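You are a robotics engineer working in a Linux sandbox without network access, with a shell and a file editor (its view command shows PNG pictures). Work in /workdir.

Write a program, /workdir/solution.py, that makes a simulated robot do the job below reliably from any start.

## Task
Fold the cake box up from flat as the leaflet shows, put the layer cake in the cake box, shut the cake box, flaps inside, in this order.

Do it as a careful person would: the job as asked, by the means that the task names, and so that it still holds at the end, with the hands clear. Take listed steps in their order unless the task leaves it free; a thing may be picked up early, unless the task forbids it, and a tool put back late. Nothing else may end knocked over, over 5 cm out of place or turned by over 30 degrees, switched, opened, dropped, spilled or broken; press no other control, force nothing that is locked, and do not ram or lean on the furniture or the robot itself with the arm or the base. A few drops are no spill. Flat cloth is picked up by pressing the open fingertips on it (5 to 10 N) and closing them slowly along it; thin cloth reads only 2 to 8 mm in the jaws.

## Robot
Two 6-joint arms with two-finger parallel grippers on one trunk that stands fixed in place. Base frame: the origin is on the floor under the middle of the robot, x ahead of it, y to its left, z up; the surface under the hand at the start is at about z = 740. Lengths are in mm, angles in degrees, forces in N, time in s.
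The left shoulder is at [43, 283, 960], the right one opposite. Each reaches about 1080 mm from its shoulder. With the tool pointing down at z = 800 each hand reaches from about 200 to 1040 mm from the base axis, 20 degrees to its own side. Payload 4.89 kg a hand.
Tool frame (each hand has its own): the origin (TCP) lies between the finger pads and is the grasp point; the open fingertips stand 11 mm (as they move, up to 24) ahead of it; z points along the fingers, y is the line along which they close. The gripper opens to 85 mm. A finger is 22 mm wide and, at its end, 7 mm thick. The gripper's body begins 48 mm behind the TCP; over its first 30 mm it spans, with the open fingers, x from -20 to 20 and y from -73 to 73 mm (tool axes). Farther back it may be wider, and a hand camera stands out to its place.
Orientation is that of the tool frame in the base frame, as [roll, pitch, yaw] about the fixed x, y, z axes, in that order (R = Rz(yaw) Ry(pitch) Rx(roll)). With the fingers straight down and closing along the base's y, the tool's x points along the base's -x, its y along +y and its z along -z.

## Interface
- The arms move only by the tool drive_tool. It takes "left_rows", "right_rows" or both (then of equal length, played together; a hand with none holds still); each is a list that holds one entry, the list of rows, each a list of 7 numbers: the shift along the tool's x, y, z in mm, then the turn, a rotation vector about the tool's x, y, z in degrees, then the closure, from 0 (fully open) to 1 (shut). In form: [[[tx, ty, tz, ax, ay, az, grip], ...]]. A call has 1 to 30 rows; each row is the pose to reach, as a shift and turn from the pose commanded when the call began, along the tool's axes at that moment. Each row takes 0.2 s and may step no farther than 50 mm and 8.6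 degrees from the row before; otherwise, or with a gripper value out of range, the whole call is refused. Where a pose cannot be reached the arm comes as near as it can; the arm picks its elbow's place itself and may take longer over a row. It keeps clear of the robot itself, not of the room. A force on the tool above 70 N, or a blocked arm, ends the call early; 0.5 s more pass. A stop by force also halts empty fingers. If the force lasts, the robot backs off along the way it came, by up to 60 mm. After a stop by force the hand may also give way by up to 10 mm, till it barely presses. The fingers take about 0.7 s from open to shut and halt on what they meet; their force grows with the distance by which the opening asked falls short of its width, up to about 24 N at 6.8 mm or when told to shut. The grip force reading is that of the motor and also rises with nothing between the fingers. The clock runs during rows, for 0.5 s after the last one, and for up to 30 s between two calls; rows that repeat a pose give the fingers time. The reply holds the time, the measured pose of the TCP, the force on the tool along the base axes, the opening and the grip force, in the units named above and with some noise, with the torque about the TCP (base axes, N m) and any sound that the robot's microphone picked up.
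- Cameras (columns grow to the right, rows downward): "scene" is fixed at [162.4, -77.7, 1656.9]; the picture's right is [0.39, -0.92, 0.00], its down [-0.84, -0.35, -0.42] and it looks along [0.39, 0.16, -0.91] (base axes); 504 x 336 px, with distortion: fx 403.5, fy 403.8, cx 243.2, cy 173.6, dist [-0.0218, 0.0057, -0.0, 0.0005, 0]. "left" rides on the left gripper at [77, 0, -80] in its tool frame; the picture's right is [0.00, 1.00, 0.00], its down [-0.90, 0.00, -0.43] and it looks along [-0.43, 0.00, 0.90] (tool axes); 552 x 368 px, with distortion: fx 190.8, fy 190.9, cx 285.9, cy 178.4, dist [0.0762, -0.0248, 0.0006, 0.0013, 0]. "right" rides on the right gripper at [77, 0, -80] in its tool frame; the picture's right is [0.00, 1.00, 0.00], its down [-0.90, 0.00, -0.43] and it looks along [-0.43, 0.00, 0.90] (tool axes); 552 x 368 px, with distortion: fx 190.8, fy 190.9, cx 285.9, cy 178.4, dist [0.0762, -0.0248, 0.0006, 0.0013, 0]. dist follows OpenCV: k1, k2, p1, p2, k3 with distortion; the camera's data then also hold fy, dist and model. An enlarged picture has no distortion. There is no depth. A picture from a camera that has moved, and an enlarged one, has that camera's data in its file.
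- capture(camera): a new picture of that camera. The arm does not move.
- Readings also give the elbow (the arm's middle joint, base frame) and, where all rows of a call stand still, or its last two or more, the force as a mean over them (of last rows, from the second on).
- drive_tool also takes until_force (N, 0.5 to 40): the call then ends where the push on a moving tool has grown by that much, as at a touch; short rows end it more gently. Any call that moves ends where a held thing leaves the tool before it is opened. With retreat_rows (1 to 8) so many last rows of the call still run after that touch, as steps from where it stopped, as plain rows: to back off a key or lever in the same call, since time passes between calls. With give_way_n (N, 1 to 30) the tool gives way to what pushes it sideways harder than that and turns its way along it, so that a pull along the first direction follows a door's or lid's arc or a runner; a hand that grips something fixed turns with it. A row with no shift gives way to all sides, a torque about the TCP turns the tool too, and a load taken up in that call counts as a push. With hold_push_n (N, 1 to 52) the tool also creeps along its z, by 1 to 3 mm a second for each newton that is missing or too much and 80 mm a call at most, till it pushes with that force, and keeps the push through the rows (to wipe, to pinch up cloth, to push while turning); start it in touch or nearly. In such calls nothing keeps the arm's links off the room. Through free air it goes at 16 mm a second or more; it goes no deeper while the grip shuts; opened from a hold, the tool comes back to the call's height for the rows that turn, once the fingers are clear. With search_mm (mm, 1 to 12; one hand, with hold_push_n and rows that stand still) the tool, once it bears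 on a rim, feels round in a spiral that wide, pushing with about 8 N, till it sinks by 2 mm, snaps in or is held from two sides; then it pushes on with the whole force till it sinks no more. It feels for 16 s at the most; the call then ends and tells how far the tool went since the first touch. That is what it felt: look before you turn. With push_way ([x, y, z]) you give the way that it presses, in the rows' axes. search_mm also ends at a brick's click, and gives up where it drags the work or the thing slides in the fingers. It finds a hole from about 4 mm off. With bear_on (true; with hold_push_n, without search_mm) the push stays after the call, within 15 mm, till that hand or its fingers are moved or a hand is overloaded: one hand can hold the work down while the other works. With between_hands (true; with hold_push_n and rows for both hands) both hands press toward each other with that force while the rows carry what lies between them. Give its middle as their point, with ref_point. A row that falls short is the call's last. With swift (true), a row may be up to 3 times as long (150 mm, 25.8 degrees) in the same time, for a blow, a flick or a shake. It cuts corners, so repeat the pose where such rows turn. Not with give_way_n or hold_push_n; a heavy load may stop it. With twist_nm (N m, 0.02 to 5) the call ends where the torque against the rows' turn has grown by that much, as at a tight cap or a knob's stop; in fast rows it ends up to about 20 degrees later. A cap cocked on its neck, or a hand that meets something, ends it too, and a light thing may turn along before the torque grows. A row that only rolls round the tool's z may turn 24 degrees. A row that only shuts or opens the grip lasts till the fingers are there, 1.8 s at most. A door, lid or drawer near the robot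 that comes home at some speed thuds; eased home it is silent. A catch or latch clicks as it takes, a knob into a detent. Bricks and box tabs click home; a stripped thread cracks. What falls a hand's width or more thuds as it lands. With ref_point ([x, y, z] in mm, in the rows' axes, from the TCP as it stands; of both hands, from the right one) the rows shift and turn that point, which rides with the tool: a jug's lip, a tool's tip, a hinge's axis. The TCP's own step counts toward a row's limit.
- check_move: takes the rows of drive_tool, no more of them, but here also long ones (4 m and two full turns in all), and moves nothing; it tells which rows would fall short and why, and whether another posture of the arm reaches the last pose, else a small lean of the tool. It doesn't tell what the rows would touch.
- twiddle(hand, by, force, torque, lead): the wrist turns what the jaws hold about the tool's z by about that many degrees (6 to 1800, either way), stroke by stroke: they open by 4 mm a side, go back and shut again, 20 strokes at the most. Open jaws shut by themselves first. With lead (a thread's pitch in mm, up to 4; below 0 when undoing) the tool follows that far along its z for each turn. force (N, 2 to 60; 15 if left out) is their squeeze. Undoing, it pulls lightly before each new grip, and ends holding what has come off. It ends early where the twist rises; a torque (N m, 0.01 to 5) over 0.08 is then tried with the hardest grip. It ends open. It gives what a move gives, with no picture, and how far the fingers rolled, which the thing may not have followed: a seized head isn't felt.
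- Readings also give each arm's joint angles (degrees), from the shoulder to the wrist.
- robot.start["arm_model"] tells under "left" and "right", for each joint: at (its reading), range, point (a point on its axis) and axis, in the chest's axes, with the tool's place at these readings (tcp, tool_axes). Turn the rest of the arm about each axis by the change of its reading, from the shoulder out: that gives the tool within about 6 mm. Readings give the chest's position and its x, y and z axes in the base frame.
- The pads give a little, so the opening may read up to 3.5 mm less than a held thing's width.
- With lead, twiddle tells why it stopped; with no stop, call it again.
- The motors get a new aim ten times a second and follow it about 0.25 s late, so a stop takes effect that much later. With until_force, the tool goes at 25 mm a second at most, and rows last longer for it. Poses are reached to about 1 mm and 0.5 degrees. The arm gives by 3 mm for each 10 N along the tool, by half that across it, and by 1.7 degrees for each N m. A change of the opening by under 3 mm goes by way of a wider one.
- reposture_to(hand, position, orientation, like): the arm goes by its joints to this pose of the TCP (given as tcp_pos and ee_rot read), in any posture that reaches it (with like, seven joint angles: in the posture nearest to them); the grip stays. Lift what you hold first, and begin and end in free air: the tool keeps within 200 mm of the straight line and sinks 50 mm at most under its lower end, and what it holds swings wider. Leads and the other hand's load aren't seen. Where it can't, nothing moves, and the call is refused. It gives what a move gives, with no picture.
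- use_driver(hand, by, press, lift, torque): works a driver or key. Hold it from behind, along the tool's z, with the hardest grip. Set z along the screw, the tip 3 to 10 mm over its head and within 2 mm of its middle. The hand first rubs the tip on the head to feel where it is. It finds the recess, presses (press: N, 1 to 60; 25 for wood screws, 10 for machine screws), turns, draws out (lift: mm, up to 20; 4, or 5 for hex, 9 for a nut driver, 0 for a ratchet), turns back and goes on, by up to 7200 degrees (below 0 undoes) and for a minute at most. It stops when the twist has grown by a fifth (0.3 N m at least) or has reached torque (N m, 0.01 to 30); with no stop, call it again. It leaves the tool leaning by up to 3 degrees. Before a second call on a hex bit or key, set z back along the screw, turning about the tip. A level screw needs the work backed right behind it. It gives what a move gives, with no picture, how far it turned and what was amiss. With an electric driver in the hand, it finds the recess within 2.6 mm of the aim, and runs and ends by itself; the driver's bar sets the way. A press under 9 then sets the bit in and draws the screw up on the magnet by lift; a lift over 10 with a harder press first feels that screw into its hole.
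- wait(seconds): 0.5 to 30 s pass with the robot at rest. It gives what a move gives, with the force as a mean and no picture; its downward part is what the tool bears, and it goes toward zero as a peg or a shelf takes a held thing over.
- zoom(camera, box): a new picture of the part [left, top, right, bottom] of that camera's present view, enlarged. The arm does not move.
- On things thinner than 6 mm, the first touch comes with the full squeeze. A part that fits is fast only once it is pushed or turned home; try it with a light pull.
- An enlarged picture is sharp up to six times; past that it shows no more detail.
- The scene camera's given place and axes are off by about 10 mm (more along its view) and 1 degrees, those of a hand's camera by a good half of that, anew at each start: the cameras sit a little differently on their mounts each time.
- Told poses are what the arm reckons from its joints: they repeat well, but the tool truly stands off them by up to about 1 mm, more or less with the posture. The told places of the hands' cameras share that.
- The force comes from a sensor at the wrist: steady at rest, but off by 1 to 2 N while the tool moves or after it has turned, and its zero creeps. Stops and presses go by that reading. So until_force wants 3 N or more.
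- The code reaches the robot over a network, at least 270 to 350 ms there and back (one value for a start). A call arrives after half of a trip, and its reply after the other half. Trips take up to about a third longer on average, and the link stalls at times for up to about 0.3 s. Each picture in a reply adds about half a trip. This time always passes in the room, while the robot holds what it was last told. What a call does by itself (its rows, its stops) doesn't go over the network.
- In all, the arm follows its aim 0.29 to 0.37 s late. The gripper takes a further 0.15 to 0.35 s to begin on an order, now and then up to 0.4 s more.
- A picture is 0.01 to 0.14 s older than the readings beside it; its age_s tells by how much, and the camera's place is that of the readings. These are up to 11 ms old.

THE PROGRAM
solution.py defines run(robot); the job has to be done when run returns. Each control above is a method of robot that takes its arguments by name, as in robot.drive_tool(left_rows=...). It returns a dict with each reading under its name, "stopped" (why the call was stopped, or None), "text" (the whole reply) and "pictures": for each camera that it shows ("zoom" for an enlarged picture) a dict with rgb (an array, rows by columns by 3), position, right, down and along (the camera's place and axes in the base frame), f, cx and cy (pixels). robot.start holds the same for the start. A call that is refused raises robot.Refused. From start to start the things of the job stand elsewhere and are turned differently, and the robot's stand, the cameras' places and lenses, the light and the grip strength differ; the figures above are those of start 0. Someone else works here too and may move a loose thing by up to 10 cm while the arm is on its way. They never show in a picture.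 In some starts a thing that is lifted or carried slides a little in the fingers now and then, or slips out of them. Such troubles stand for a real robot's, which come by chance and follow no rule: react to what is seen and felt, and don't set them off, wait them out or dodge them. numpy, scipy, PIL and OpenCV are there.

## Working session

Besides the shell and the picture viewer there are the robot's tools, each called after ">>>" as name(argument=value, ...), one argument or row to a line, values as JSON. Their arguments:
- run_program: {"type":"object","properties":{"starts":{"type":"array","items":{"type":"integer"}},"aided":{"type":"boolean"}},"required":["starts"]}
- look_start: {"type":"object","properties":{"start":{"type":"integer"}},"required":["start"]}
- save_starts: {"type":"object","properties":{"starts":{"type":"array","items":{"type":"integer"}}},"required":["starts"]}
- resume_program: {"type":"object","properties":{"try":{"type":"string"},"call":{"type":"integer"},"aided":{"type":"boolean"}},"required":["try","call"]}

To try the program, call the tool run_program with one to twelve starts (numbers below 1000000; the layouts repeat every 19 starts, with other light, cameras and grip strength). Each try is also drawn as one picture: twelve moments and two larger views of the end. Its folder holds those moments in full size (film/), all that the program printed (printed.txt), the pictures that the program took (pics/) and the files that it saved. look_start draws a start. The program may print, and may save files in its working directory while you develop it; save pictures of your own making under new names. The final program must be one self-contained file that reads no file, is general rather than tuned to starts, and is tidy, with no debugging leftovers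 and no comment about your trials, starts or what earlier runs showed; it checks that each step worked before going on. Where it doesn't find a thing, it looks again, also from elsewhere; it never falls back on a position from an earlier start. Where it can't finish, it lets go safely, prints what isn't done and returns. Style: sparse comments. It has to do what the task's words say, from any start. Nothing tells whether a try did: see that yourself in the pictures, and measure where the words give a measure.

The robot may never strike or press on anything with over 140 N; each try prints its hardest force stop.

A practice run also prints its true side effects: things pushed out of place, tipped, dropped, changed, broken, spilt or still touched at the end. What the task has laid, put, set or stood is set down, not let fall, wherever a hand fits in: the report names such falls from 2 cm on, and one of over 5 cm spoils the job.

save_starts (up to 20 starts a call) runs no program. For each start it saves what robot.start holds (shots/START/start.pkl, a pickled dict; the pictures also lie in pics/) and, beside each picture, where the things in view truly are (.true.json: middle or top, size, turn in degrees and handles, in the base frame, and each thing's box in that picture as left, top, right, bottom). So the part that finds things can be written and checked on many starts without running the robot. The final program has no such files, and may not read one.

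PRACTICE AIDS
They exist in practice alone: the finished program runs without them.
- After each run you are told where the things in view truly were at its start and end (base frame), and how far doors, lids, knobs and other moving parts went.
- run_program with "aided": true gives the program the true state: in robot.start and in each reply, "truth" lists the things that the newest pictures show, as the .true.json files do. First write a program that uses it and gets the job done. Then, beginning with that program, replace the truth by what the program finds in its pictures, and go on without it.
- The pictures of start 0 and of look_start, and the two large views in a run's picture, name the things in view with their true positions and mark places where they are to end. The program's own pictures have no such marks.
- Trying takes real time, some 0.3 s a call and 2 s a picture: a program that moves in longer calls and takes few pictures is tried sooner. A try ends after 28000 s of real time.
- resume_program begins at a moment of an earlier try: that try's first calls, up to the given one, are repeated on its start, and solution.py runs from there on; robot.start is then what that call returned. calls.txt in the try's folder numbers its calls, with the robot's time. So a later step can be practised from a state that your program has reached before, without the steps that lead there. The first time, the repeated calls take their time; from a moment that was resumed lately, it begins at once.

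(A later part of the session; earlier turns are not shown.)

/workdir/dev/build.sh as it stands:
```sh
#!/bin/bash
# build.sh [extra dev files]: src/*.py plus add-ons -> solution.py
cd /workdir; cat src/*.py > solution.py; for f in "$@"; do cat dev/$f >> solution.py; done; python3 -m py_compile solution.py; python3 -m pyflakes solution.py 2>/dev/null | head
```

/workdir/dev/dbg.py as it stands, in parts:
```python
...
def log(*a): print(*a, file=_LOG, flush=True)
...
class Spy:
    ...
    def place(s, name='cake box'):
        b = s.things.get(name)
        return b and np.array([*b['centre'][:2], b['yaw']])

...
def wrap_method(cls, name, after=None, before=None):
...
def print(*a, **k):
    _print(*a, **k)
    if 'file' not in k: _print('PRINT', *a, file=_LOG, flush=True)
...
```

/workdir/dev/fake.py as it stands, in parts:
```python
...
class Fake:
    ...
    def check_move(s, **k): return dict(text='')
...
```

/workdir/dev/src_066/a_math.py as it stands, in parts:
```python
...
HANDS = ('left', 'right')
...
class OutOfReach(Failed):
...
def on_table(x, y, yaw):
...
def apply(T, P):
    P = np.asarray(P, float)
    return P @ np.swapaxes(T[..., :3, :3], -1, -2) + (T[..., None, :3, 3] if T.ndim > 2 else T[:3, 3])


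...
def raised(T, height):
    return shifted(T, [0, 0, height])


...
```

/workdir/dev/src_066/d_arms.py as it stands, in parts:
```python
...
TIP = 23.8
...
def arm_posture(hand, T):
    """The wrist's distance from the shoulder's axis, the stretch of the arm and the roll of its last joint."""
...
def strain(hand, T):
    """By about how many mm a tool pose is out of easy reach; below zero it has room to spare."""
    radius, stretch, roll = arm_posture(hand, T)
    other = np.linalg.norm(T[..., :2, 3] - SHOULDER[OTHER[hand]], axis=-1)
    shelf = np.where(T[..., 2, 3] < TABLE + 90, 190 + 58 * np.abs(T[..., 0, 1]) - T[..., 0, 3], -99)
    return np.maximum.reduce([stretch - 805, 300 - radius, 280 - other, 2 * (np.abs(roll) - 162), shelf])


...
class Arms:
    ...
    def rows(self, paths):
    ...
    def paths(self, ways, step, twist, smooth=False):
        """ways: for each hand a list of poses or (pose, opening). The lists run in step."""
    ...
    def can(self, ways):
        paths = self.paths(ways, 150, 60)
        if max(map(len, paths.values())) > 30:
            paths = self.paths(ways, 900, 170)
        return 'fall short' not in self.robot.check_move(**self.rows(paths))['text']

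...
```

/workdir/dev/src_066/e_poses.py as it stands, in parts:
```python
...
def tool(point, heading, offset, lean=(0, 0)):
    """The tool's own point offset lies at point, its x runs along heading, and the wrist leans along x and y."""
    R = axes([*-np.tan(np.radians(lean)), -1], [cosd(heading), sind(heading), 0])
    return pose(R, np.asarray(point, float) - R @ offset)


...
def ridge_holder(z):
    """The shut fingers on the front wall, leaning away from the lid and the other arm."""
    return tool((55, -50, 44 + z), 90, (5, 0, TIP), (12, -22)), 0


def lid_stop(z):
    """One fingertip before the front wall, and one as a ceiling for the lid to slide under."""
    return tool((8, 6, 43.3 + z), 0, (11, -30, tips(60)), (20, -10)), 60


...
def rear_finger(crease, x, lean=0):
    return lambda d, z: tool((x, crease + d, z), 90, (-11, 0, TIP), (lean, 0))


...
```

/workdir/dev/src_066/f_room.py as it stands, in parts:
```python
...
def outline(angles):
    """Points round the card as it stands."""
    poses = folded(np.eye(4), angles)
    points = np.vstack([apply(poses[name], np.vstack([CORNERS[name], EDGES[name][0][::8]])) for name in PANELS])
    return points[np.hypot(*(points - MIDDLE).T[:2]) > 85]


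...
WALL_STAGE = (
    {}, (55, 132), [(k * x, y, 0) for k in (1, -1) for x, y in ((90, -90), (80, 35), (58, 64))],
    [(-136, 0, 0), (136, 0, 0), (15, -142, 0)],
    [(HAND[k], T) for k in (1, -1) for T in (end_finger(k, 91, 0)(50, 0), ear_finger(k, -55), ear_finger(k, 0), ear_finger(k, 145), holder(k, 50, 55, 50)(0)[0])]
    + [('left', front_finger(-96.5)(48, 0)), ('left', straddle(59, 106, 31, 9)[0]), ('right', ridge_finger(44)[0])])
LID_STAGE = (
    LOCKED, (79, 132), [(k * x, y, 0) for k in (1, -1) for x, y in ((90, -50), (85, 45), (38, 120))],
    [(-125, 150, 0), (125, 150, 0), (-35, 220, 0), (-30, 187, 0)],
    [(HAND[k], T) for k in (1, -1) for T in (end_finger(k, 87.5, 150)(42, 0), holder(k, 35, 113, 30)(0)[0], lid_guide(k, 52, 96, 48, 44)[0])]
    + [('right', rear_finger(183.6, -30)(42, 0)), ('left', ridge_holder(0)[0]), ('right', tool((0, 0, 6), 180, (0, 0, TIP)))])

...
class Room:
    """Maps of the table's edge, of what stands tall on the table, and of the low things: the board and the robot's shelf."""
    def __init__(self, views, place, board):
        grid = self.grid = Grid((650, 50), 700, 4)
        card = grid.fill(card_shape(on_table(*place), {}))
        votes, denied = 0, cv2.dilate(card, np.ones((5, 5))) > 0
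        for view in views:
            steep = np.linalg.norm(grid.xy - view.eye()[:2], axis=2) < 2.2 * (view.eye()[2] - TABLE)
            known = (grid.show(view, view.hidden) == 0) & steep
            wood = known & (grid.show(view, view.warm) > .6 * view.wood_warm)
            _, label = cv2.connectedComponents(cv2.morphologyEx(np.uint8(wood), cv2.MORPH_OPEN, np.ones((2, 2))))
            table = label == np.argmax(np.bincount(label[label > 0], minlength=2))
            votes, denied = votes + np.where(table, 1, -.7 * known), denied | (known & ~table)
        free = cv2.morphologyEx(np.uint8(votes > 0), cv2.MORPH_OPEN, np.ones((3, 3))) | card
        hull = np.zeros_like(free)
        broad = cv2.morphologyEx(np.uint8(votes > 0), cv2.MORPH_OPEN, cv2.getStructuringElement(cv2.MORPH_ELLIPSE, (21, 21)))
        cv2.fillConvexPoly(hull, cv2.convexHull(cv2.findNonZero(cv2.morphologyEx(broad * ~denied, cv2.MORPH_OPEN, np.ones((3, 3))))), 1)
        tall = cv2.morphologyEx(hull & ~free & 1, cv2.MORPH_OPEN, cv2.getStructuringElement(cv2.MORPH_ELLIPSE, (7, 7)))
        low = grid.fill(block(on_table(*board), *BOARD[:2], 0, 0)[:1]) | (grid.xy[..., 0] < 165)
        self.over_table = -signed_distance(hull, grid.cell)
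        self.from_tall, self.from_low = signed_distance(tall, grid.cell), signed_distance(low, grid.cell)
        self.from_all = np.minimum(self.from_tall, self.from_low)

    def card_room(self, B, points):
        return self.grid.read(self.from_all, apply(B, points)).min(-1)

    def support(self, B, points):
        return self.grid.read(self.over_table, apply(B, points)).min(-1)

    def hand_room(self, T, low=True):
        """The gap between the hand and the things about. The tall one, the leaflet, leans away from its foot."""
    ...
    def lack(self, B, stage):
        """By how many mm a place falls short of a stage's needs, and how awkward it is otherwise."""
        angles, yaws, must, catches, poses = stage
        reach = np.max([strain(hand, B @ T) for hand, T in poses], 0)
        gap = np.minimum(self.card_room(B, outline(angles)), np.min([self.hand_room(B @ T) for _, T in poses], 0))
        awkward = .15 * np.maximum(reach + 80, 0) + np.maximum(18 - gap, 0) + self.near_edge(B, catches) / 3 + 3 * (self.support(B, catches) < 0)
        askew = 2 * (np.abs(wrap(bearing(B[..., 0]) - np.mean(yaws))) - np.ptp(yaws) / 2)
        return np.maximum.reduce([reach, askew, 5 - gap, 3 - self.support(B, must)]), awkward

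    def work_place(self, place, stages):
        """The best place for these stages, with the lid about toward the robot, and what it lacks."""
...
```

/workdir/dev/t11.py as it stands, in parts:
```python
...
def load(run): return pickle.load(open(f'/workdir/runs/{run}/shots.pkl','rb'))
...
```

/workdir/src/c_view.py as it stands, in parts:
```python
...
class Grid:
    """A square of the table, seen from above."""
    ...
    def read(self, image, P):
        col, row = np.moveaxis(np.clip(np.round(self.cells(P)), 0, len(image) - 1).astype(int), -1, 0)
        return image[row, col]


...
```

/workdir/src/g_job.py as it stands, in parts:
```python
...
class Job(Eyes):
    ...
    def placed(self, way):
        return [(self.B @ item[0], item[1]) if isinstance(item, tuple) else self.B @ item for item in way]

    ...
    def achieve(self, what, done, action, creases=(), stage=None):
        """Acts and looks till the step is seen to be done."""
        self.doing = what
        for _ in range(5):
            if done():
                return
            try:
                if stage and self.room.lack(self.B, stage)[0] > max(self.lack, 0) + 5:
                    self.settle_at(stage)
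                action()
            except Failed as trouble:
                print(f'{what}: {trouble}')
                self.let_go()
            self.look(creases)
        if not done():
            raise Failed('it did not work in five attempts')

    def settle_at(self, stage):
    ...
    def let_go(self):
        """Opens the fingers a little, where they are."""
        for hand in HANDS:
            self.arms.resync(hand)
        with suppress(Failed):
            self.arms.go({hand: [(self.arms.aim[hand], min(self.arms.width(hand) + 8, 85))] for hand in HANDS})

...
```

View /workdir/runs/067_start1172/film.png

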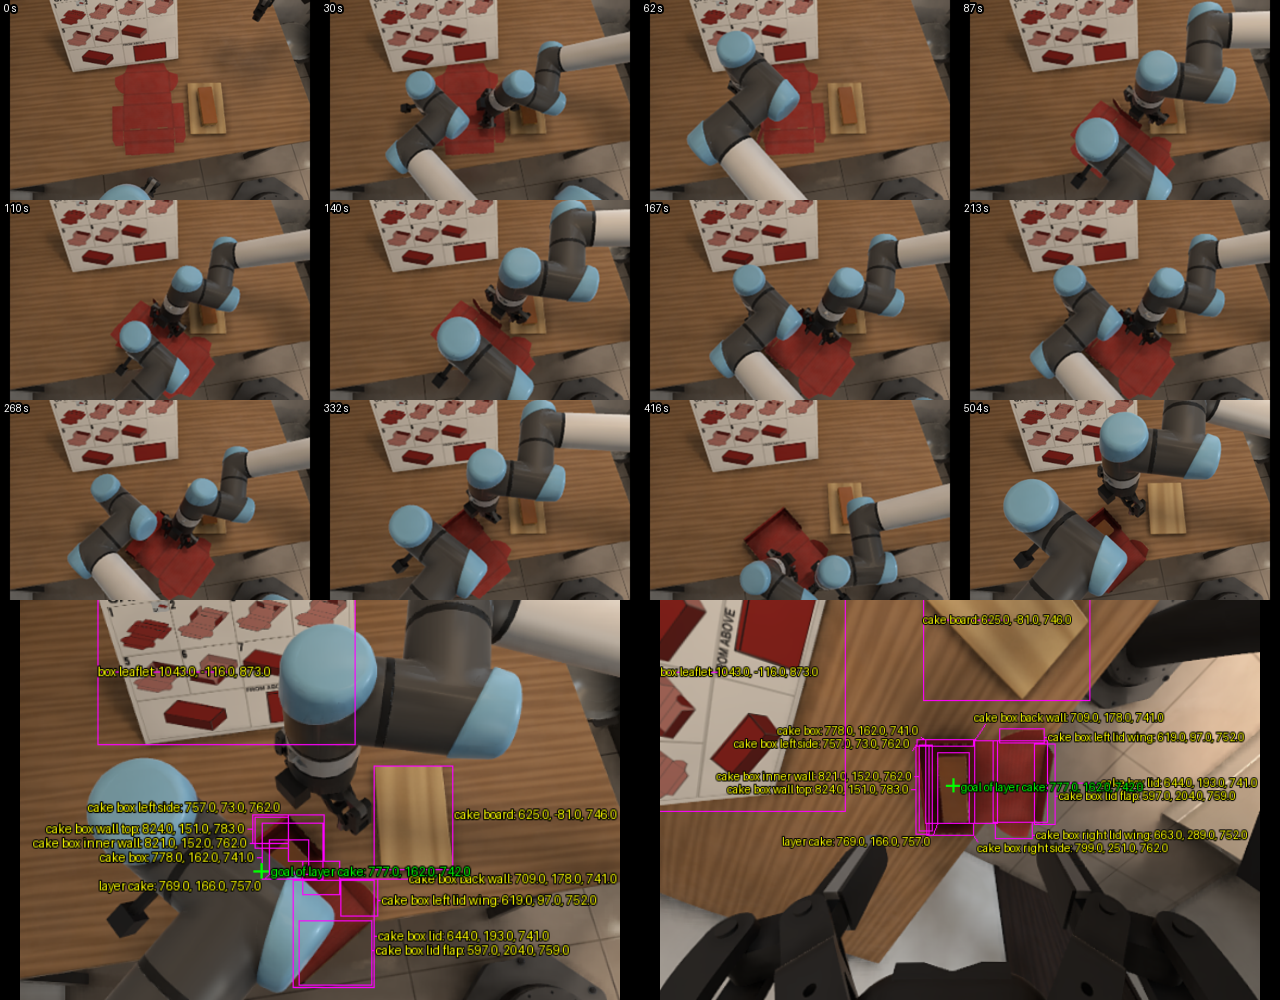

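```bash
cd /workdir; cat > dev/r.py <<'E'


def run(robot):
    np.set_printoptions(precision=1, suppress=True)
    j = Job(robot)
    j.place = np.array([778., 162, 77])
    finger = rear_finger(49.6, -30)
    def tell(ways):
        t = robot.check_move(**j.arms.rows(j.arms.paths(ways, 150, 60)))['text']
        return t.replace('\n', ' ')[:420]
    routes = j.routes({'left': ridge_holder(65), 'right': (raised(finger(162, 8), 65), 0)})
    print('both', tell(routes))
    for h in HANDS: print(h, tell({h: routes[h]}))
    for xy in ((778, 162), (740, 130), (550, 120), (480, 180)):
        out = []
        for yaw in (66, 70, 73, 76, 79, 82, 86):
            j.place = np.array([*xy, yaw], float)
            routes = j.routes({'left': ridge_holder(65), 'right': (raised(finger(162, 8), 65), 0)})
            out.append((yaw, j.arms.can(routes)))
        print(xy, out)
E
dev/build.sh r.py; grep -h 'goal\|^slide\|survey' runs/0{57,58,63}_start{13,32,51,34,15,70}/log.txt runs/066_start70/log.txt 2>/dev/null | head -40
```

```text
survey #9 t13 [779.2 71.2 219.1] err[-0.3 -0.1 0.1] sh0.98 cake [625.2 -81.6 130.9] err[0.6 -0.2 -0.1]
    goal [711.9 141.6 86.0] lack 1
    goal [712.2 141.5 86.0] lack 1
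slide [] #28
    goal [710.0 138.8 88.0] lack 1
slide [] #123
    goal [766.5 145.8 78.0] lack 3
slide [] #167
survey #9 t13 [800.0 126.0 337.4] err[-0.9 -0.4 0.4] sh1.00 cake [672.4 -141.8 24.3] err[0.4 -0.4 0.3]
    goal [715.4 118.5 106.0] lack -4
    goal [716.4 118.6 106.0] lack -4
slide [] #28
survey #9 t13 [799.9 125.9 337.4] err[-1.0 -0.5 0.4] sh1.00 cake [672.2 -142.0 24.5] err[0.7 -0.3 0.5]
    goal [718.4 118.5 106.0] lack -2
    goal [716.3 118.6 106.0] lack -4
slide [] #28
survey #9 t13 [779.6 71.4 219.1] err[-0.7 0.1 0.1] sh0.97 cake [627.8 -78.9 130.6] err[0.3 3.5 -0.4]
    goal [714.7 143.3 88.0] lack 1
    goal [708.4 131.7 86.0] lack 0
slide [] #27
    goal [761.9 141.1 78.0] lack 3
slide [] #191
slide [] #202
    goal [761.8 141.6 78.0] lack 3
slide [] #224
slide [] #306
    goal [761.6 141.3 78.0] lack 3
slide [] #325
```

>>> resume_program(
  try="067_start1172",
  call=240,
)

```text
start 1172: the program ran to its end; ended at 481 s after 31 calls; force stops 0; side effects: none; picture: runs/068_start1172/film.png
truly, at the start (base frame, mm): cake box middle [779.0, 71.0, 741.0], turned -141.0 degrees; layer cake middle [625.0, -81.0, 767.0], turned -49.0 degrees; cake box inside top [780.0, 70.0, 742.0], turned -141.0 degrees; cake box inner wall middle [706.0, 162.0, 741.0], turned to -0.0 degrees (shut 90.0, open 0.0); cake box wall top middle [720.0, 144.0, 741.0], turned to -0.0 degrees (shut 90.0, open 0.0); cake box front wall middle [735.0, 126.0, 741.0], turned to -0.0 degrees (shut 90.0, open 0.0); cake box left front ear middle [819.0, 199.0, 741.0], turned to -0.0 degrees (shut 90.0, open 0.0); cake board middle [625.0, -81.0, 746.0], turned -53.0 degrees; cake box right front ear middle [646.0, 59.0, 741.0], turned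 to -0.0 degrees (shut 90.0, open 0.0); cake box right lid wing middle [788.0, -102.0, 741.0], turned to 0.0 degrees (shut 90.0, open 0.0); cake box left side middle [866.0, 142.0, 741.0], turned to -0.0 degrees (shut 90.0, open 0.0)
truly, at the end (base frame, mm): cake box middle [778.0, 162.0, 741.0], turned 77.0 degrees; layer cake middle [769.0, 166.0, 757.0], turned -102.0 degrees; cake box inside top [777.0, 162.0, 742.0], turned 77.0 degrees; cake box left side middle [757.0, 73.0, 762.0], turned to 89.1 degrees (shut 90.0, open 0.0); cake box right side middle [799.0, 251.0, 762.0], turned to 89.1 degrees (shut 90.0, open 0.0); cake box wall top middle [824.0, 151.0, 783.0], turned to 88.1 degrees (shut 90.0, open 0.0); cake box left front ear middle [810.0, 88.0, 762.0], turned to 89.5 degrees (shut 90.0, open 0.0); cake box right front ear middle [839.0, 213.0, 762.0], turned to 89.5 degrees (shut 90.0, open 0.0); cake box left lid wing middle [619.0, 97.0, 752.0], turned to 43.8 degrees (shut 90.0, open 0.0); cake box inner wall middle [821.0, 152.0, 762.0], turned to 90.9 degrees (shut 90.0, open 0.0); cake box right lid wing middle [663.0, 289.0, 752.0], turned to 43.6 degrees (shut 90.0, open 0.0); cake box front wall middle [826.0, 150.0, 762.0], turned to 89.3 degrees (shut 90.0, open 0.0); cake box back wall middle [709.0, 178.0, 741.0], turned to 0.0 degrees (shut 90.0, open 0.0); cake box lid middle [644.0, 193.0, 741.0], turned to 0.4 degrees (shut 90.0, open 0.0); cake box lid flap middle [597.0, 204.0, 759.0], turned to 82.7 degrees (shut 90.0, open 0.0); cake board middle [625.0, -81.0, 746.0], turned -53.0 degrees
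truly, parts that move: cake box inner wall turns from 90 (shut) to 0 (open) degrees: -0 at the start, -0 to 144.7 on the way, 90.9 at the end; cake box wall top turns from 90 (shut) to 0 (open) degrees: -0 at the start, -0 to 90.1 on the way, 88.1 at the end; cake box front wall turns from 90 (shut) to 0 (open) degrees: -0 at the start, -0.1 to 90.6 on the way, 89.3 at the end; cake box left front ear turns from 90 (shut) to 0 (open) degrees: -0 at the start, -35.7 to 140.7 on the way, 89.5 at the end; cake box right front ear turns from 90 (shut) to 0 (open) degrees: -0 at the start, -42.4 to 139.8 on the way, 89.5 at the end; cake box right lid wing turns from 90 (shut) to 0 (open) degrees: 0 at the start, -4 to 87.3 on the way, 43.6 at the end; cake box left side turns from 90 (shut) to 0 (open) degrees: -0 at the start, -0 to 153.2 on the way, 89.1 at the end; cake box back wall turns from 90 (shut) to 0 (open) degrees: 0 at the start, -0.5 to 0.2 on the way, 0 at the end
both left hand would fall short: row 5 (row 5: the arm would meet the other arm; short by 44.0 mm and 0.0 degrees; no clear posture reaches the last pose from here; it does with the tool turned by [-3.0, -14.0, 3.0] degrees about the base axes) right hand would fall short: row 5 (row 5: the arm would meet the other arm; short by 58.0 mm and 0.0 degrees; another posture of the arm reaches the last pose)
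left left hand would fall short: row 5 (row 5: joint 3 at its end (1 is at the shoulder); short by 23.0 mm and 0.0 degrees; no clear posture reaches the last pose from here; it does with the tool turned by [-3.0, -14.0, 3.0] degrees about the base axes)
right every row is in reach
(778, 162) [(66, False), (70, False), (73, False), (76, False), (79, False), (82, True), (86, True)]
(740, 130) [(66, False), (70, False), (73, False), (76, True), (79, True), (82, True), (86, True)]
(550, 120) [(66, False), (70, False), (73, True), (76, True), (79, True), (82, True), (86, True)]
(480, 180) [(66, True), (70, True), (73, True), (76, True), (79, True), (82, True), (86, True)]
```

```bash
cd /workdir; ls runs | grep -E 'start(13|32|51|70|15|34)$' | tail -20; cat > dev/t13.py <<'E'
import sys; sys.path.insert(0,'/workdir/dev')
from t11 import *
def room(run):
    r=Room.__new__(Room); r.__dict__.update(pickle.load(open(f'/workdir/runs/{run}/room.pkl','rb'))); r.grid=Grid((650,50),700,4); return r
def parts(r,place,stage):
    B=on_table(*place); angles,yaws,must,catches,poses=stage
    return dict(reach=[round(float(strain(h,B@T))) for h,T in poses], card=r.card_room(B,outline(angles)), hand=min(r.hand_room(B@T) for _,T in poses), sup=[round(float(r.support(B,[m]))) for m in must], lack=r.lack(B,stage))
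if __name__=='__main__':
    r=room('066_start70')
    for p in ((778,162,77),(762,141,78),(740,130,82)):
        print(p,parts(r,p,LID_STAGE)); B=on_table(*p)
        print('   holder', [arm_posture('left',B@ridge_holder(z)[0])[1].round() for z in (0,20,65)], 'stop',[arm_posture('left',B@lid_stop(z)[0])[1].round() for z in (0,65)])
E
python3 dev/t13.py; grep -h 'look\|goal\|^[a-z]\|PRINT' runs/066_start70/log.txt | cut -c1-110 | tail -45
```

```text
043_start32
043_start34
045_start13
047_start13
047_start15
049_start13
049_start15
050_start13
051_start13
052_start51
058_start34
058_start51
063_start34
066_start70
(778, 162, 77) {'reach': [-109, -115, -184, -194, -150, -115, -142, 10, 11], 'card': np.float32(34.0), 'hand': np.float64(10.58759880065918), 'sup': [110, 35, -4, 205, 121, 37], 'lack': (np.float64(11.135549793606629), np.float64(24.082733668381813))}
   holder [np.float64(815.0), np.float64(818.0), np.float64(826.0)] stop [np.float64(721.0), np.float64(732.0)]
(762, 141, 78) {'reach': [-115, -122, -199, -221, -177, -139, -172, -3, -15], 'card': np.float32(10.7876), 'hand': np.float64(1.7875995635986328), 'sup': [113, 35, 2, 211, 130, 40], 'lack': (np.float64(3.212400436401367), np.float64(31.422293777697533))}
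   holder [np.float64(802.0), np.float64(805.0), np.float64(813.0)] stop [np.float64(709.0), np.float64(719.0)]
(740, 130, 82) {'reach': [-127, -133, -229, -217, -202, -158, -208, -31, -39], 'card': np.float32(-2.0), 'hand': np.float64(-9.400000095367432), 'sup': [96, 24, -7, 205, 124, 37], 'lack': (np.float64(14.400000095367432), np.float64(38.48840386039013))}
   holder [np.float64(774.0), np.float64(777.0), np.float64(786.0)] stop [np.float64(683.0), np.float64(694.0)]
raise_front [] #101
  look #123 t228 [710.0 131.7 86.1] err[0.7 0.1 0.1] sh0.84 s-=80/77 e-=80/76 s+=80/77 e+=77/75 ridge=6/4 inne
lock_front [] #123
  look #156 t289 [712.5 132.0 85.5] err[1.0 0.6 0.5] sh0.97 s-=89/87 e-=80/85 s+=90/87 e+=80/85 ridge=6/42 inn
lock_front [] #156
  look #191 t348 [711.0 132.7 85.7] err[0.6 1.0 -0.3] sh0.98 s-=92/89 e-=90/90 s+=93/89 e+=90/90 ridge=92/86 i
    goal [761.9 141.1 78.0] lack 3
slide [] #191
  look #202 t371 [763.3 142.8 78.2] err[0.9 -0.1 0.2] sh0.97 ridge=92/86 inner=87/93
slide [] #202
  look #213 t395 [818.6 163.6 91.6] err[0.6 0.4 -0.4] sh0.98 ridge=92/86 inner=87/93
crease_wing [1] #213
PRINT creasing the lid's wings: the box is no longer where it was
  look #224 t408 [819.0 163.1 91.3] err[0.1 -0.0 -0.7] sh0.98 ridge=92/86 inner=87/93 w+=3/0
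    goal [761.8 141.6 78.0] lack 3
slide [] #224
  look #235 t432 [761.4 143.4 78.2] err[0.2 0.7 0.2] sh0.95 ridge=92/86 inner=87/93 w+=3/0
crease_wing [1] #235
  look #251 t459 [761.7 143.1 78.2] err[1.0 0.6 0.2] sh0.96 ridge=92/86 inner=87/94 w+=47/44
crease_wing [-1] #251
  look #267 t485 [761.9 143.5 78.2] err[0.5 0.2 0.2] sh0.97 ridge=92/86 inner=87/94 w+=47/44 w-=48/44
crease_flap [] #267
  look #289 t524 [765.5 145.9 79.2] err[0.8 0.7 0.2] sh0.99 ridge=92/85 inner=87/94 w+=46/44 w-=48/44 flap=84/
put_cake [] #289
  look #306 t560 [765.8 145.8 79.1] err[0.8 0.4 0.1] sh0.91 ridge=92/85 inner=87/94 w+=47/44 w-=47/44 flap=84/
slide [] #306
  look #317 t584 [775.4 176.8 84.4] err[0.8 -0.3 -0.6] sh0.89 ridge=92/85 inner=87/94 w+=47/44 w-=47/44 flap=8
crease_lid [] #317
PRINT creasing the lid: the box is no longer where it was
  look #325 t596 [775.2 177.2 84.5] err[1.2 -0.1 -0.5] sh0.97 ridge=92/85 inner=87/94 w+=48/44 w-=47/44 flap=8
    goal [761.6 141.3 78.0] lack 3
slide [] #325
  look #336 t620 [762.7 142.0 78.3] err[0.9 0.5 0.3] sh0.98 ridge=92/85 inner=87/94 w+=46/44 w-=47/44 flap=85/
crease_lid [] #336
  look #354 t657 [762.9 141.9 78.4] err[0.8 0.2 0.4] sh0.94 ridge=92/85 inner=87/94 w+=36/34 w-=35/34 flap=85/
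tuck_lid [] #354
PRINT tucking the flaps in: the box is no longer where it was
  look #368 t680 [763.0 142.1 78.7] err[1.1 0.2 0.7] sh0.93 ridge=92/85 inner=87/94 w+=37/34 w-=36/34 flap=95/
tuck_lid [] #368
  look #382 t707 [763.1 144.3 78.2] err[1.1 1.2 0.2] sh0.88 ridge=92/85 inner=87/94 w+=88/87 w-=88/87 flap=94/
push_home [] #382
  look #399 t762 [765.0 143.7 78.7] err[0.5 1.1 -0.3] sh0.92 ridge=92/85 inner=87/94 w+=88/87 w-=88/87 flap=86
PRINT The box is folded up and shut, with the cake in it.
before wait s+=89 s-=89 e+=90 e-=90 front=89 ridge=85 inner=94 back=91 lid=88 w+=87 w-=87 flap=92
end #402 t786 s+=89 s-=89 e+=90 e-=90 front=89 ridge=85 inner=94 back=91 lid=88 w+=87 w-=87 flap=92
```

```bash
cd /workdir; cat > dev/r.py <<'E'


def run(robot):
    j = Job(robot)
    finger = rear_finger(49.6, -30)
    for lean in ((12, -22), (20, -15), (25, -12), (28, -18)):
        hold = lambda z: (tool((55, -50, 44 + z), 90, (5, 0, TIP), lean), 0)
        for xy in ((790, 165), (762, 141), (550, 120)):
            out = []
            for yaw in (62, 66, 70, 74, 78, 82):
                j.place = np.array([*xy, yaw], float)
                routes = j.routes({'left': hold(65), 'right': (raised(finger(162, 8), 65), 0)})
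                routes['left'] += j.placed([hold(0)]); routes['right'] += j.placed([finger(162, 8), finger(130, 1), finger(90, 90), finger(0, 127), finger(-64, 97)])
                out.append(f"{yaw}{'+' if j.arms.can(routes) else '-'}")
            print(lean, xy, *out)
E
dev/build.sh r.py
```

```text
(no output)
```

>>> resume_program(
  try="067_start1172",
  call=240,
)

```text
start 1172: the program ran to its end; ended at 498 s after 72 calls; force stops 0; side effects: none; picture: runs/069_start1172/film.png
truly, at the start (base frame, mm): cake box middle [779.0, 71.0, 741.0], turned -141.0 degrees; layer cake middle [625.0, -81.0, 767.0], turned -49.0 degrees; cake box inside top [780.0, 70.0, 742.0], turned -141.0 degrees; cake box inner wall middle [706.0, 162.0, 741.0], turned to -0.0 degrees (shut 90.0, open 0.0); cake box wall top middle [720.0, 144.0, 741.0], turned to -0.0 degrees (shut 90.0, open 0.0); cake box front wall middle [735.0, 126.0, 741.0], turned to -0.0 degrees (shut 90.0, open 0.0); cake box left front ear middle [819.0, 199.0, 741.0], turned to -0.0 degrees (shut 90.0, open 0.0); cake board middle [625.0, -81.0, 746.0], turned -53.0 degrees; cake box right front ear middle [646.0, 59.0, 741.0], turned to -0.0 degrees (shut 90.0, open 0.0); cake box right lid wing middle [788.0, -102.0, 741.0], turned to 0.0 degrees (shut 90.0, open 0.0); cake box left side middle [866.0, 142.0, 741.0], turned to -0.0 degrees (shut 90.0, open 0.0)
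truly, at the end (base frame, mm): cake box middle [778.0, 162.0, 741.0], turned 77.0 degrees; layer cake middle [769.0, 166.0, 757.0], turned -102.0 degrees; cake box inside top [777.0, 162.0, 742.0], turned 77.0 degrees; cake box left side middle [757.0, 73.0, 762.0], turned to 89.1 degrees (shut 90.0, open 0.0); cake box right side middle [799.0, 251.0, 762.0], turned to 89.1 degrees (shut 90.0, open 0.0); cake box wall top middle [824.0, 151.0, 783.0], turned to 88.1 degrees (shut 90.0, open 0.0); cake box left lid wing middle [619.0, 97.0, 752.0], turned to 43.8 degrees (shut 90.0, open 0.0); cake box inner wall middle [821.0, 152.0, 762.0], turned to 90.9 degrees (shut 90.0, open 0.0); cake box right lid wing middle [663.0, 289.0, 752.0], turned to 43.6 degrees (shut 90.0, open 0.0); cake box front wall middle [826.0, 150.0, 762.0], turned to 89.3 degrees (shut 90.0, open 0.0); cake box back wall middle [709.0, 178.0, 741.0], turned to 0.0 degrees (shut 90.0, open 0.0); cake box lid middle [644.0, 193.0, 741.0], turned to 0.4 degrees (shut 90.0, open 0.0); cake box lid flap middle [597.0, 204.0, 759.0], turned to 82.7 degrees (shut 90.0, open 0.0); cake board middle [625.0, -81.0, 746.0], turned -53.0 degrees; box leaflet middle [1043.0, -116.0, 873.0], turned -136.0 degrees
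truly, parts that move: cake box inner wall turns from 90 (shut) to 0 (open) degrees: -0 at the start, -0 to 90.9 on the way, 90.9 at the end; cake box wall top turns from 90 (shut) to 0 (open) degrees: -0 at the start, -0 to 88.1 on the way, 88.1 at the end; cake box front wall turns from 90 (shut) to 0 (open) degrees: -0 at the start, -0 to 89.3 on the way, 89.3 at the end; cake box left front ear turns from 90 (shut) to 0 (open) degrees: -0 at the start, -0 to -0 on the way, -0 at the end; cake box right front ear turns from 90 (shut) to 0 (open) degrees: -0 at the start, -0 to -0 on the way, -0 at the end; cake box right lid wing turns from 90 (shut) to 0 (open) degrees: 0 at the start, 0 to 43.6 on the way, 43.6 at the end; cake box left side turns from 90 (shut) to 0 (open) degrees: -0 at the start, -0 to 89.1 on the way, 89.1 at the end; cake box right side turns from 90 (shut) to 0 (open) degrees: 89.1 at the start, 89.1 to 89.1 on the way, 89.1 at the end
(12, -22) (790, 165) 62- 66- 70- 74- 78- 82-
(12, -22) (762, 141) 62- 66- 70- 74- 78+ 82+
(12, -22) (550, 120) 62- 66- 70- 74+ 78+ 82+
(20, -15) (790, 165) 62- 66- 70- 74+ 78+ 82+
(20, -15) (762, 141) 62- 66- 70+ 74+ 78+ 82+
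(20, -15) (550, 120) 62+ 66+ 70+ 74+ 78+ 82+
(25, -12) (790, 165) 62- 66- 70+ 74+ 78+ 82+
(25, -12) (762, 141) 62- 66- 70+ 74+ 78+ 82+
(25, -12) (550, 120) 62+ 66+ 70+ 74+ 78+ 82+
(28, -18) (790, 165) 62- 66- 70- 74- 78+ 82+
(28, -18) (762, 141) 62- 66- 70- 74+ 78+ 82+
(28, -18) (550, 120) 62- 66- 70+ 74+ 78+ 82+
```

```bash
cd /workdir; cp -r src dev/src_067; python3 - <<'E'
def sub(p,*pairs):
    s=open(p).read()
    for a,b in pairs:
        assert s.count(a)==1,(p,a); s=s.replace(a,b)
    open(p,'w').write(s)
sub('src/e_poses.py',("(5, 0, TIP), (12, -22)), 0","(5, 0, TIP), (20, -15)), 0"))
sub('src/f_room.py',
 ("""    + [('right', rear_finger(183.6, -30)(42, 0)), ('left', ridge_holder(0)[0]), ('right', tool((0, 0, 6), 180, (0, 0, TIP)))])""",
  """    + [('left', ridge_holder(z)[0]) for z in (0, 65)] + [('right', rear_finger(183.6, -30)(42, 0)), ('right', tool((0, 0, 6), 180, (0, 0, TIP)))])"""),
 ("""        self.from_all = np.minimum(self.from_tall, self.from_low)
""","""        self.from_all = np.minimum(self.from_tall, self.from_low)
        self.refused = []
"""),
 ("""        return np.maximum.reduce([reach, askew, 5 - gap, 3 - self.support(B, must)]), awkward
""","""        refused = [12 - np.linalg.norm(apply(B, must) - apply(A, must), axis=-1).max(-1) / 2 for A in self.refused]
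        return np.maximum.reduce([reach, askew, 5 - gap, 3 - self.support(B, must), *refused]), awkward
"""))
sub('src/g_job.py',
 ("""                print(f'{what}: {trouble}')
                self.let_go()
""","""                print(f'{what}: {trouble}')
                if stage and isinstance(trouble, OutOfReach):
                    self.room.refused.append(self.B)
                    self.lack = 0
                self.let_go()
"""))
E
cat > dev/refuse.py <<'E'


# ---- test: a step is refused once as out of reach (not in the corner layouts) ----
_STEPS = ['fold_ear', 'hook_inner', 'lock_front', 'crease_wing', 'crease_flap', 'crease_lid']
_PLAN = {}
def _refuse(name):
    def before(j, *a, **k):
        if not _PLAN:
            rng = np.random.default_rng(int(j.robot.start['pictures']['scene']['rgb'].astype(int).sum()))
            _PLAN['todo'] = [rng.choice(_STEPS)] if j.place[0] < 650 else []
            log('REFUSE plan', _PLAN['todo'])
        if name in _PLAN['todo']:
            _PLAN['todo'].remove(name)
            raise OutOfReach('test refusal')
    return before
for _n in _STEPS:
    wrap_method(Job, _n, before=_refuse(_n))
E
cat > dev/t14.py <<'E'
import sys; sys.path.insert(0,'/workdir/dev')
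from t13 import *
import glob
for run in sorted(glob.glob('/workdir/runs/06[36]_start*')):
    run=run.split('/')[-1]; r=room(run); r.refused=[]
    st=pickle.load(open(sorted(glob.glob(f'/workdir/runs/{run}/state_*.pkl'),key=lambda p:int(p.split('_')[-1][:-4]))[0],'rb'))
    g,l=r.work_place(st['place'],[WALL_STAGE,LID_STAGE])
    g2,l2=(g,l) if l<=0 else r.work_place(g,[LID_STAGE])
    r.refused=[on_table(*g2)]; g3,l3=r.work_place(g2,[LID_STAGE])
    print(run,int(run.split('start')[1])%19,g,round(l),g2,round(l2),'| after refusal',round(float(r.lack(on_table(*g2),LID_STAGE)[0])),g3,round(l3))
E
python3 dev/t14.py; dev/build.sh dbg.py refuse.py;  timeout 500 python3 dev/fake.py 19 2>&1 | grep -i 'refus\|goal\|print\|Error\|^end'
```

```text
063_start1145 5 [540.3 254.1  90. ] -14 [540.3 254.1  90. ] -14 | after refusal 12 [586.9 225.7  90. ] -15
063_start1151 11 [432.8  84.6 106. ] -4 [432.8  84.6 106. ] -4 | after refusal 12 [503.1  43.2  90. ] -14
063_start1155 15 [717.  118.2 106. ] -3 [717.  118.2 106. ] -3 | after refusal 12 [740.6  73.7  90. ] -14
063_start33 14 [446.5  72.2  90. ] -14 [446.5  72.2  90. ] -14 | after refusal 12 [521.4  61.8  90. ] -14
063_start34 15 [718.4 118.5 106. ] -2 [718.4 118.5 106. ] -2 | after refusal 12 [732.   69.6  90. ] -14
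063_start35 16 [489.5  83.5 112. ] -12 [489.5  83.5 112. ] -12 | after refusal 12 [520.8  60.6  90. ] -22
063_start36 17 [447.6  74.4 108. ] -14 [447.6  74.4 108. ] -14 | after refusal 12 [507.8  43.   90. ] -22
063_start39 1 [466.3 215.2  82. ] 20 [480.3 176.3  80. ] -2 | after refusal 12 [493.9 196.3  86. ] -3
063_start42 4 [537.4  92.3 112. ] -12 [537.4  92.3 112. ] -12 | after refusal 12 [568.   92.3  90. ] -22
063_start44 6 [526.8 258.2  90. ] -13 [526.8 258.2  90. ] -13 | after refusal 12 [587.1 225.3  90. ] -22
063_start48 10 [496.8  69.3  90. ] -12 [496.8  69.3  90. ] -12 | after refusal 12 [568.4  70.8  90. ] -17
063_start52 14 [450.5  76.1  90. ] -14 [450.5  76.1  90. ] -14 | after refusal 12 [527.5  69.1  90. ] -14
066_start57 0 [500.5 133.6 106. ] -13 [500.5 133.6 106. ] -13 | after refusal 12 [547.8 105.1  90. ] -19
066_start58 1 [466.8 215.1  82. ] 20 [480.8 177.7  80. ] -2 | after refusal 12 [494.5 196.1  86. ] -4
066_start59 2 [485.  105.6 114. ] -12 [485.  105.6 114. ] -12 | after refusal 12 [531.6  77.1  90. ] -22
066_start60 3 [518.8 105.3  90. ] -14 [518.8 105.3  90. ] -14 | after refusal 12 [543.   91.3  90. ] -2
066_start61 4 [533.   94.6 114. ] -16 [533.   94.6 114. ] -16 | after refusal 12 [570.3  94.6  90. ] -22
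066_start63 6 [528.5 263.8  90. ] -14 [528.5 263.8  90. ] -14 | after refusal 12 [586.4 225.4  90. ] -22
066_start64 7 [447.1 109.9  80. ] -1 [447.1 109.9  80. ] -1 | after refusal 12 [524.  116.9  90. ] -14
066_start66 9 [434.1 -37.4  84. ] 19 [465.4  20.   96. ] -14 | after refusal 12 [466.   48.4  96. ] -2
066_start68 11 [430.2  76.4 104. ] -4 [430.2  76.4 104. ] -4 | after refusal 12 [503.5  42.   90. ] -14
066_start70 13 [715.7 117.3  84. ] 14 [773.6 151.7  78. ] 2 | after refusal 12 [762.9 138.7  78. ] 4
creasing the inner wall: test refusal
    goal [552.8 115.6 90.0] lack -15
    goal [552.8 115.6 90.0] lack -15
REFUSE plan [np.str_('hook_inner')]
PRINT creasing the inner wall: test refusal
    goal [573.8 134.1 90.0] lack -2
PRINT The box is folded up and shut, with the cake in it.
end #265 t461 
```

>>> run_program(
  starts=[1172,89,108,127,53,72,85,77,83,87,74,80],
  aided=true,
)

```text
start 1172: the program ran to its end; ended at 621 s after 299 calls; force stops 0; side effects: none; picture: runs/070_start1172/film.png
truly, at the start (base frame, mm): cake box middle [779.0, 71.0, 741.0], turned -141.0 degrees; layer cake middle [625.0, -81.0, 767.0], turned -49.0 degrees; cake box inside top [780.0, 70.0, 742.0], turned -141.0 degrees; cake box inner wall middle [706.0, 162.0, 741.0], turned to -0.0 degrees (shut 90.0, open 0.0); cake box wall top middle [720.0, 144.0, 741.0], turned to -0.0 degrees (shut 90.0, open 0.0); cake box front wall middle [735.0, 126.0, 741.0], turned to -0.0 degrees (shut 90.0, open 0.0); cake box left front ear middle [819.0, 199.0, 741.0], turned to -0.0 degrees (shut 90.0, open 0.0); cake board middle [625.0, -81.0, 746.0], turned -53.0 degrees; cake box right front ear middle [646.0, 59.0, 741.0], turned to -0.0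 degrees (shut 90.0, open 0.0); cake box right lid wing middle [788.0, -102.0, 741.0], turned to 0.0 degrees (shut 90.0, open 0.0); cake box left side middle [866.0, 142.0, 741.0], turned to -0.0 degrees (shut 90.0, open 0.0)
truly, at the end (base frame, mm): cake box inside top [770.0, 140.0, 742.0], turned 78.0 degrees; cake box lid middle [769.0, 140.0, 783.0], turned to 88.6 degrees (shut 90.0, open 0.0); cake box right lid wing middle [790.0, 226.0, 768.0], turned to 87.3 degrees (shut 90.0, open 0.0); cake box left lid wing middle [753.0, 53.0, 768.0], turned to 87.3 degrees (shut 90.0, open 0.0); cake box right side middle [791.0, 229.0, 762.0], turned to 88.9 degrees (shut 90.0, open 0.0); cake box left side middle [752.0, 50.0, 762.0], turned to 88.9 degrees (shut 90.0, open 0.0); cake box wall top middle [818.0, 129.0, 783.0], turned to 84.9 degrees (shut 90.0, open 0.0); cake box back wall middle [723.0, 150.0, 762.0], turned to 91.2 degrees (shut 90.0, open 0.0); cake box inner wall middle [815.0, 130.0, 763.0], turned to 94.1 degrees (shut 90.0, open 0.0); cake box front wall middle [820.0, 129.0, 762.0], turned to 89.3 degrees (shut 90.0, open 0.0); cake board middle [625.0, -81.0, 746.0], turned -53.0 degrees; box leaflet middle [1043.0, -116.0, 873.0], turned -136.0 degrees
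truly, parts that move: cake box inner wall turns from 90 (shut) to 0 (open) degrees: -0 at the start, -0 to 146.4 on the way, 94.1 at the end; cake box wall top turns from 90 (shut) to 0 (open) degrees: -0 at the start, -0 to 87.2 on the way, 84.9 at the end; cake box front wall turns from 90 (shut) to 0 (open) degrees: -0 at the start, -0.1 to 90.6 on the way, 89.3 at the end; cake box left front ear turns from 90 (shut) to 0 (open) degrees: -0 at the start, -33.6 to 142 on the way, 89.5 at the end; cake box right front ear turns from 90 (shut) to 0 (open) degrees: -0 at the start, -40.8 to 144.1 on the way, 89.5 at the end; cake box right lid wing turns from 90 (shut) to 0 (open) degrees: 0 at the start, -3.2 to 99.3 on the way, 87.3 at the end; cake box left side turns from 90 (shut) to 0 (open) degrees: -0 at the start, -0 to 152.8 on the way, 88.9 at the end; cake box back wall turns from 90 (shut) to 0 (open) degrees: 0 at the start, -0.6 to 92.7 on the way, 91.2 at the end
tucking the flaps in: the box is no longer where it was
The box is folded up and shut, with the cake in it.

start 89: the program ran to its end; ended at 632 s after 323 calls; force stops 0; side effects: none; picture: runs/070_start89/film.png
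truly, at the start (base frame, mm): cake box middle [779.0, 71.0, 741.0], turned -141.0 degrees; layer cake middle [625.0, -81.0, 767.0], turned -49.0 degrees; cake box inside top [780.0, 70.0, 742.0], turned -141.0 degrees; cake box inner wall middle [706.0, 162.0, 741.0], turned to -0.0 degrees (shut 90.0, open 0.0); cake box wall top middle [720.0, 144.0, 741.0], turned to -0.0 degrees (shut 90.0, open 0.0); cake box right front ear middle [646.0, 59.0, 741.0], turned to -0.0 degrees (shut 90.0, open 0.0); cake box front wall middle [735.0, 126.0, 741.0], turned to -0.0 degrees (shut 90.0, open 0.0); cake board middle [625.0, -81.0, 746.0], turned -53.0 degrees; cake box right side middle [692.0, 1.0, 741.0], turned to -0.0 degrees (shut 90.0, open 0.0); cake box left front ear middle [819.0, 199.0, 741.0], turned to -0.0 degrees (shut 90.0, open 0.0); cake box right lid wing middle [788.0, -102.0, 741.0], turned to 0.0 degrees (shut 90.0, open 0.0); cake box left side middle [866.0, 142.0, 741.0], turned to -0.0 degrees (shut 90.0, open 0.0); cake box back wall middle [824.0, 16.0, 741.0], turned to 0.0 degrees (shut 90.0, open 0.0)
truly, at the end (base frame, mm): cake box inside top [775.0, 146.0, 742.0], turned 80.0 degrees; cake box lid middle [774.0, 147.0, 783.0], turned to 88.0 degrees (shut 90.0, open 0.0); cake box right lid wing middle [792.0, 233.0, 768.0], turned to 87.3 degrees (shut 90.0, open 0.0); cake box left lid wing middle [760.0, 59.0, 768.0], turned to 87.3 degrees (shut 90.0, open 0.0); cake box right side middle [792.0, 236.0, 762.0], turned to 89.0 degrees (shut 90.0, open 0.0); cake box left side middle [760.0, 56.0, 762.0], turned to 89.0 degrees (shut 90.0, open 0.0); cake box wall top middle [823.0, 138.0, 783.0], turned to 87.1 degrees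 (shut 90.0, open 0.0); cake box back wall middle [728.0, 155.0, 762.0], turned to 91.3 degrees (shut 90.0, open 0.0); cake box front wall middle [825.0, 137.0, 762.0], turned to 89.3 degrees (shut 90.0, open 0.0); cake board middle [625.0, -81.0, 746.0], turned -53.0 degrees; box leaflet middle [1043.0, -116.0, 873.0], turned -136.0 degrees
truly, parts that move: cake box inner wall turns from 90 (shut) to 0 (open) degrees: -0 at the start, -0 to 148.7 on the way, 91.9 at the end; cake box wall top turns from 90 (shut) to 0 (open) degrees: -0 at the start, -0 to 89.2 on the way, 87.1 at the end; cake box right front ear turns from 90 (shut) to 0 (open) degrees: -0 at the start, -41.9 to 144.1 on the way, 89.5 at the end; cake box front wall turns from 90 (shut) to 0 (open) degrees: -0 at the start, -0 to 90.7 on the way, 89.3 at the end; cake box right side turns from 90 (shut) to 0 (open) degrees: -0 at the start, -0.1 to 154.9 on the way, 89 at the end; cake box left front ear turns from 90 (shut) to 0 (open) degrees: -0 at the start, -35.9 to 137.8 on the way, 89.5 at the end; cake box right lid wing turns from 90 (shut) to 0 (open) degrees: 0 at the start, -3.7 to 97.4 on the way, 87.3 at the end; cake box left side turns from 90 (shut) to 0 (open) degrees: -0 at the start, -0 to 153.3 on the way, 89 at the end
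The box is folded up and shut, with the cake in it.

start 108: the program ran to its end; ended at 596 s after 292 calls; force stops 0; side effects: none; picture: runs/070_start108/film.png
truly, at the start (base frame, mm): cake box middle [779.0, 71.0, 741.0], turned -141.0 degrees; layer cake middle [625.0, -81.0, 767.0], turned -49.0 degrees; cake box inside top [780.0, 70.0, 742.0], turned -141.0 degrees; cake board middle [625.0, -81.0, 746.0], turned -53.0 degrees; cake box right side middle [692.0, 1.0, 741.0], turned to -0.0 degrees (shut 90.0, open 0.0); cake box inner wall middle [706.0, 162.0, 741.0], turned to -0.0 degrees (shut 90.0, open 0.0); cake box right front ear middle [646.0, 59.0, 741.0], turned to -0.0 degrees (shut 90.0, open 0.0); cake box left front ear middle [819.0, 199.0, 741.0], turned to -0.0 degrees (shut 90.0, open 0.0); cake box wall top middle [720.0, 144.0, 741.0], turned to -0.0 degrees (shut 90.0, open 0.0); cake box right lid wing middle [788.0, -102.0, 741.0], turned to 0.0 degrees (shut 90.0, open 0.0); cake box front wall middle [735.0, 126.0, 741.0], turned to -0.0 degrees (shut 90.0, open 0.0); cake box left side middle [866.0, 142.0, 741.0], turned to -0.0 degrees (shut 90.0, open 0.0)
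truly, at the end (base frame, mm): cake box inside top [771.0, 144.0, 742.0], turned 80.0 degrees; cake box lid middle [770.0, 144.0, 783.0], turned to 88.5 degrees (shut 90.0, open 0.0); cake box right lid wing middle [788.0, 230.0, 768.0], turned to 87.3 degrees (shut 90.0, open 0.0); cake box left lid wing middle [757.0, 56.0, 768.0], turned to 87.3 degrees (shut 90.0, open 0.0); cake box right side middle [788.0, 233.0, 762.0], turned to 89.0 degrees (shut 90.0, open 0.0); cake box left side middle [757.0, 53.0, 762.0], turned to 89.0 degrees (shut 90.0, open 0.0); cake box wall top middle [819.0, 135.0, 783.0], turned to 88.6 degrees (shut 90.0, open 0.0); cake box back wall middle [724.0, 152.0, 762.0], turned to 91.2 degrees (shut 90.0, open 0.0); cake box front wall middle [822.0, 135.0, 762.0], turned to 89.3 degrees (shut 90.0, open 0.0); cake board middle [625.0, -81.0, 746.0], turned -53.0 degrees; box leaflet middle [1043.0, -116.0, 873.0], turned -136.0 degrees
truly, parts that move: cake box right side turns from 90 (shut) to 0 (open) degrees: -0 at the start, -0.1 to 154.3 on the way, 89 at the end; cake box inner wall turns from 90 (shut) to 0 (open) degrees: -0 at the start, -0 to 147.6 on the way, 90.4 at the end; cake box right front ear turns from 90 (shut) to 0 (open) degrees: -0 at the start, -40.1 to 140.5 on the way, 89.5 at the end; cake box left front ear turns from 90 (shut) to 0 (open) degrees: -0 at the start, -35.9 to 142 on the way, 89.5 at the end; cake box wall top turns from 90 (shut) to 0 (open) degrees: -0 at the start, -0 to 90.6 on the way, 88.6 at the end; cake box right lid wing turns from 90 (shut) to 0 (open) degrees: 0 at the start, -5 to 98.6 on the way, 87.3 at the end; cake box front wall turns from 90 (shut) to 0 (open) degrees: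 -0 at the start, -0.1 to 90.6 on the way, 89.3 at the end; cake box left side turns from 90 (shut) to 0 (open) degrees: -0 at the start, -0 to 153.3 on the way, 89 at the end
The box is folded up and shut, with the cake in it.

start 127: the program ran to its end; ended at 637 s after 319 calls; force stops 0; side effects: none; picture: runs/070_start127/film.png
truly, at the start (base frame, mm): cake box middle [779.0, 71.0, 741.0], turned -141.0 degrees; layer cake middle [625.0, -81.0, 767.0], turned -49.0 degrees; cake box inside top [780.0, 70.0, 742.0], turned -141.0 degrees; cake board middle [625.0, -81.0, 746.0], turned -53.0 degrees; cake box inner wall middle [706.0, 162.0, 741.0], turned to -0.0 degrees (shut 90.0, open 0.0); cake box right front ear middle [646.0, 59.0, 741.0], turned to -0.0 degrees (shut 90.0, open 0.0); cake box wall top middle [720.0, 144.0, 741.0], turned to -0.0 degrees (shut 90.0, open 0.0); cake box front wall middle [735.0, 126.0, 741.0], turned to -0.0 degrees (shut 90.0, open 0.0); cake box right lid wing middle [788.0, -102.0, 741.0], turned to 0.0 degrees (shut 90.0, open 0.0); cake box right side middle [692.0, 1.0, 741.0], turned to -0.0 degrees (shut 90.0, open 0.0); cake box left front ear middle [819.0, 199.0, 741.0], turned to -0.0 degrees (shut 90.0, open 0.0)
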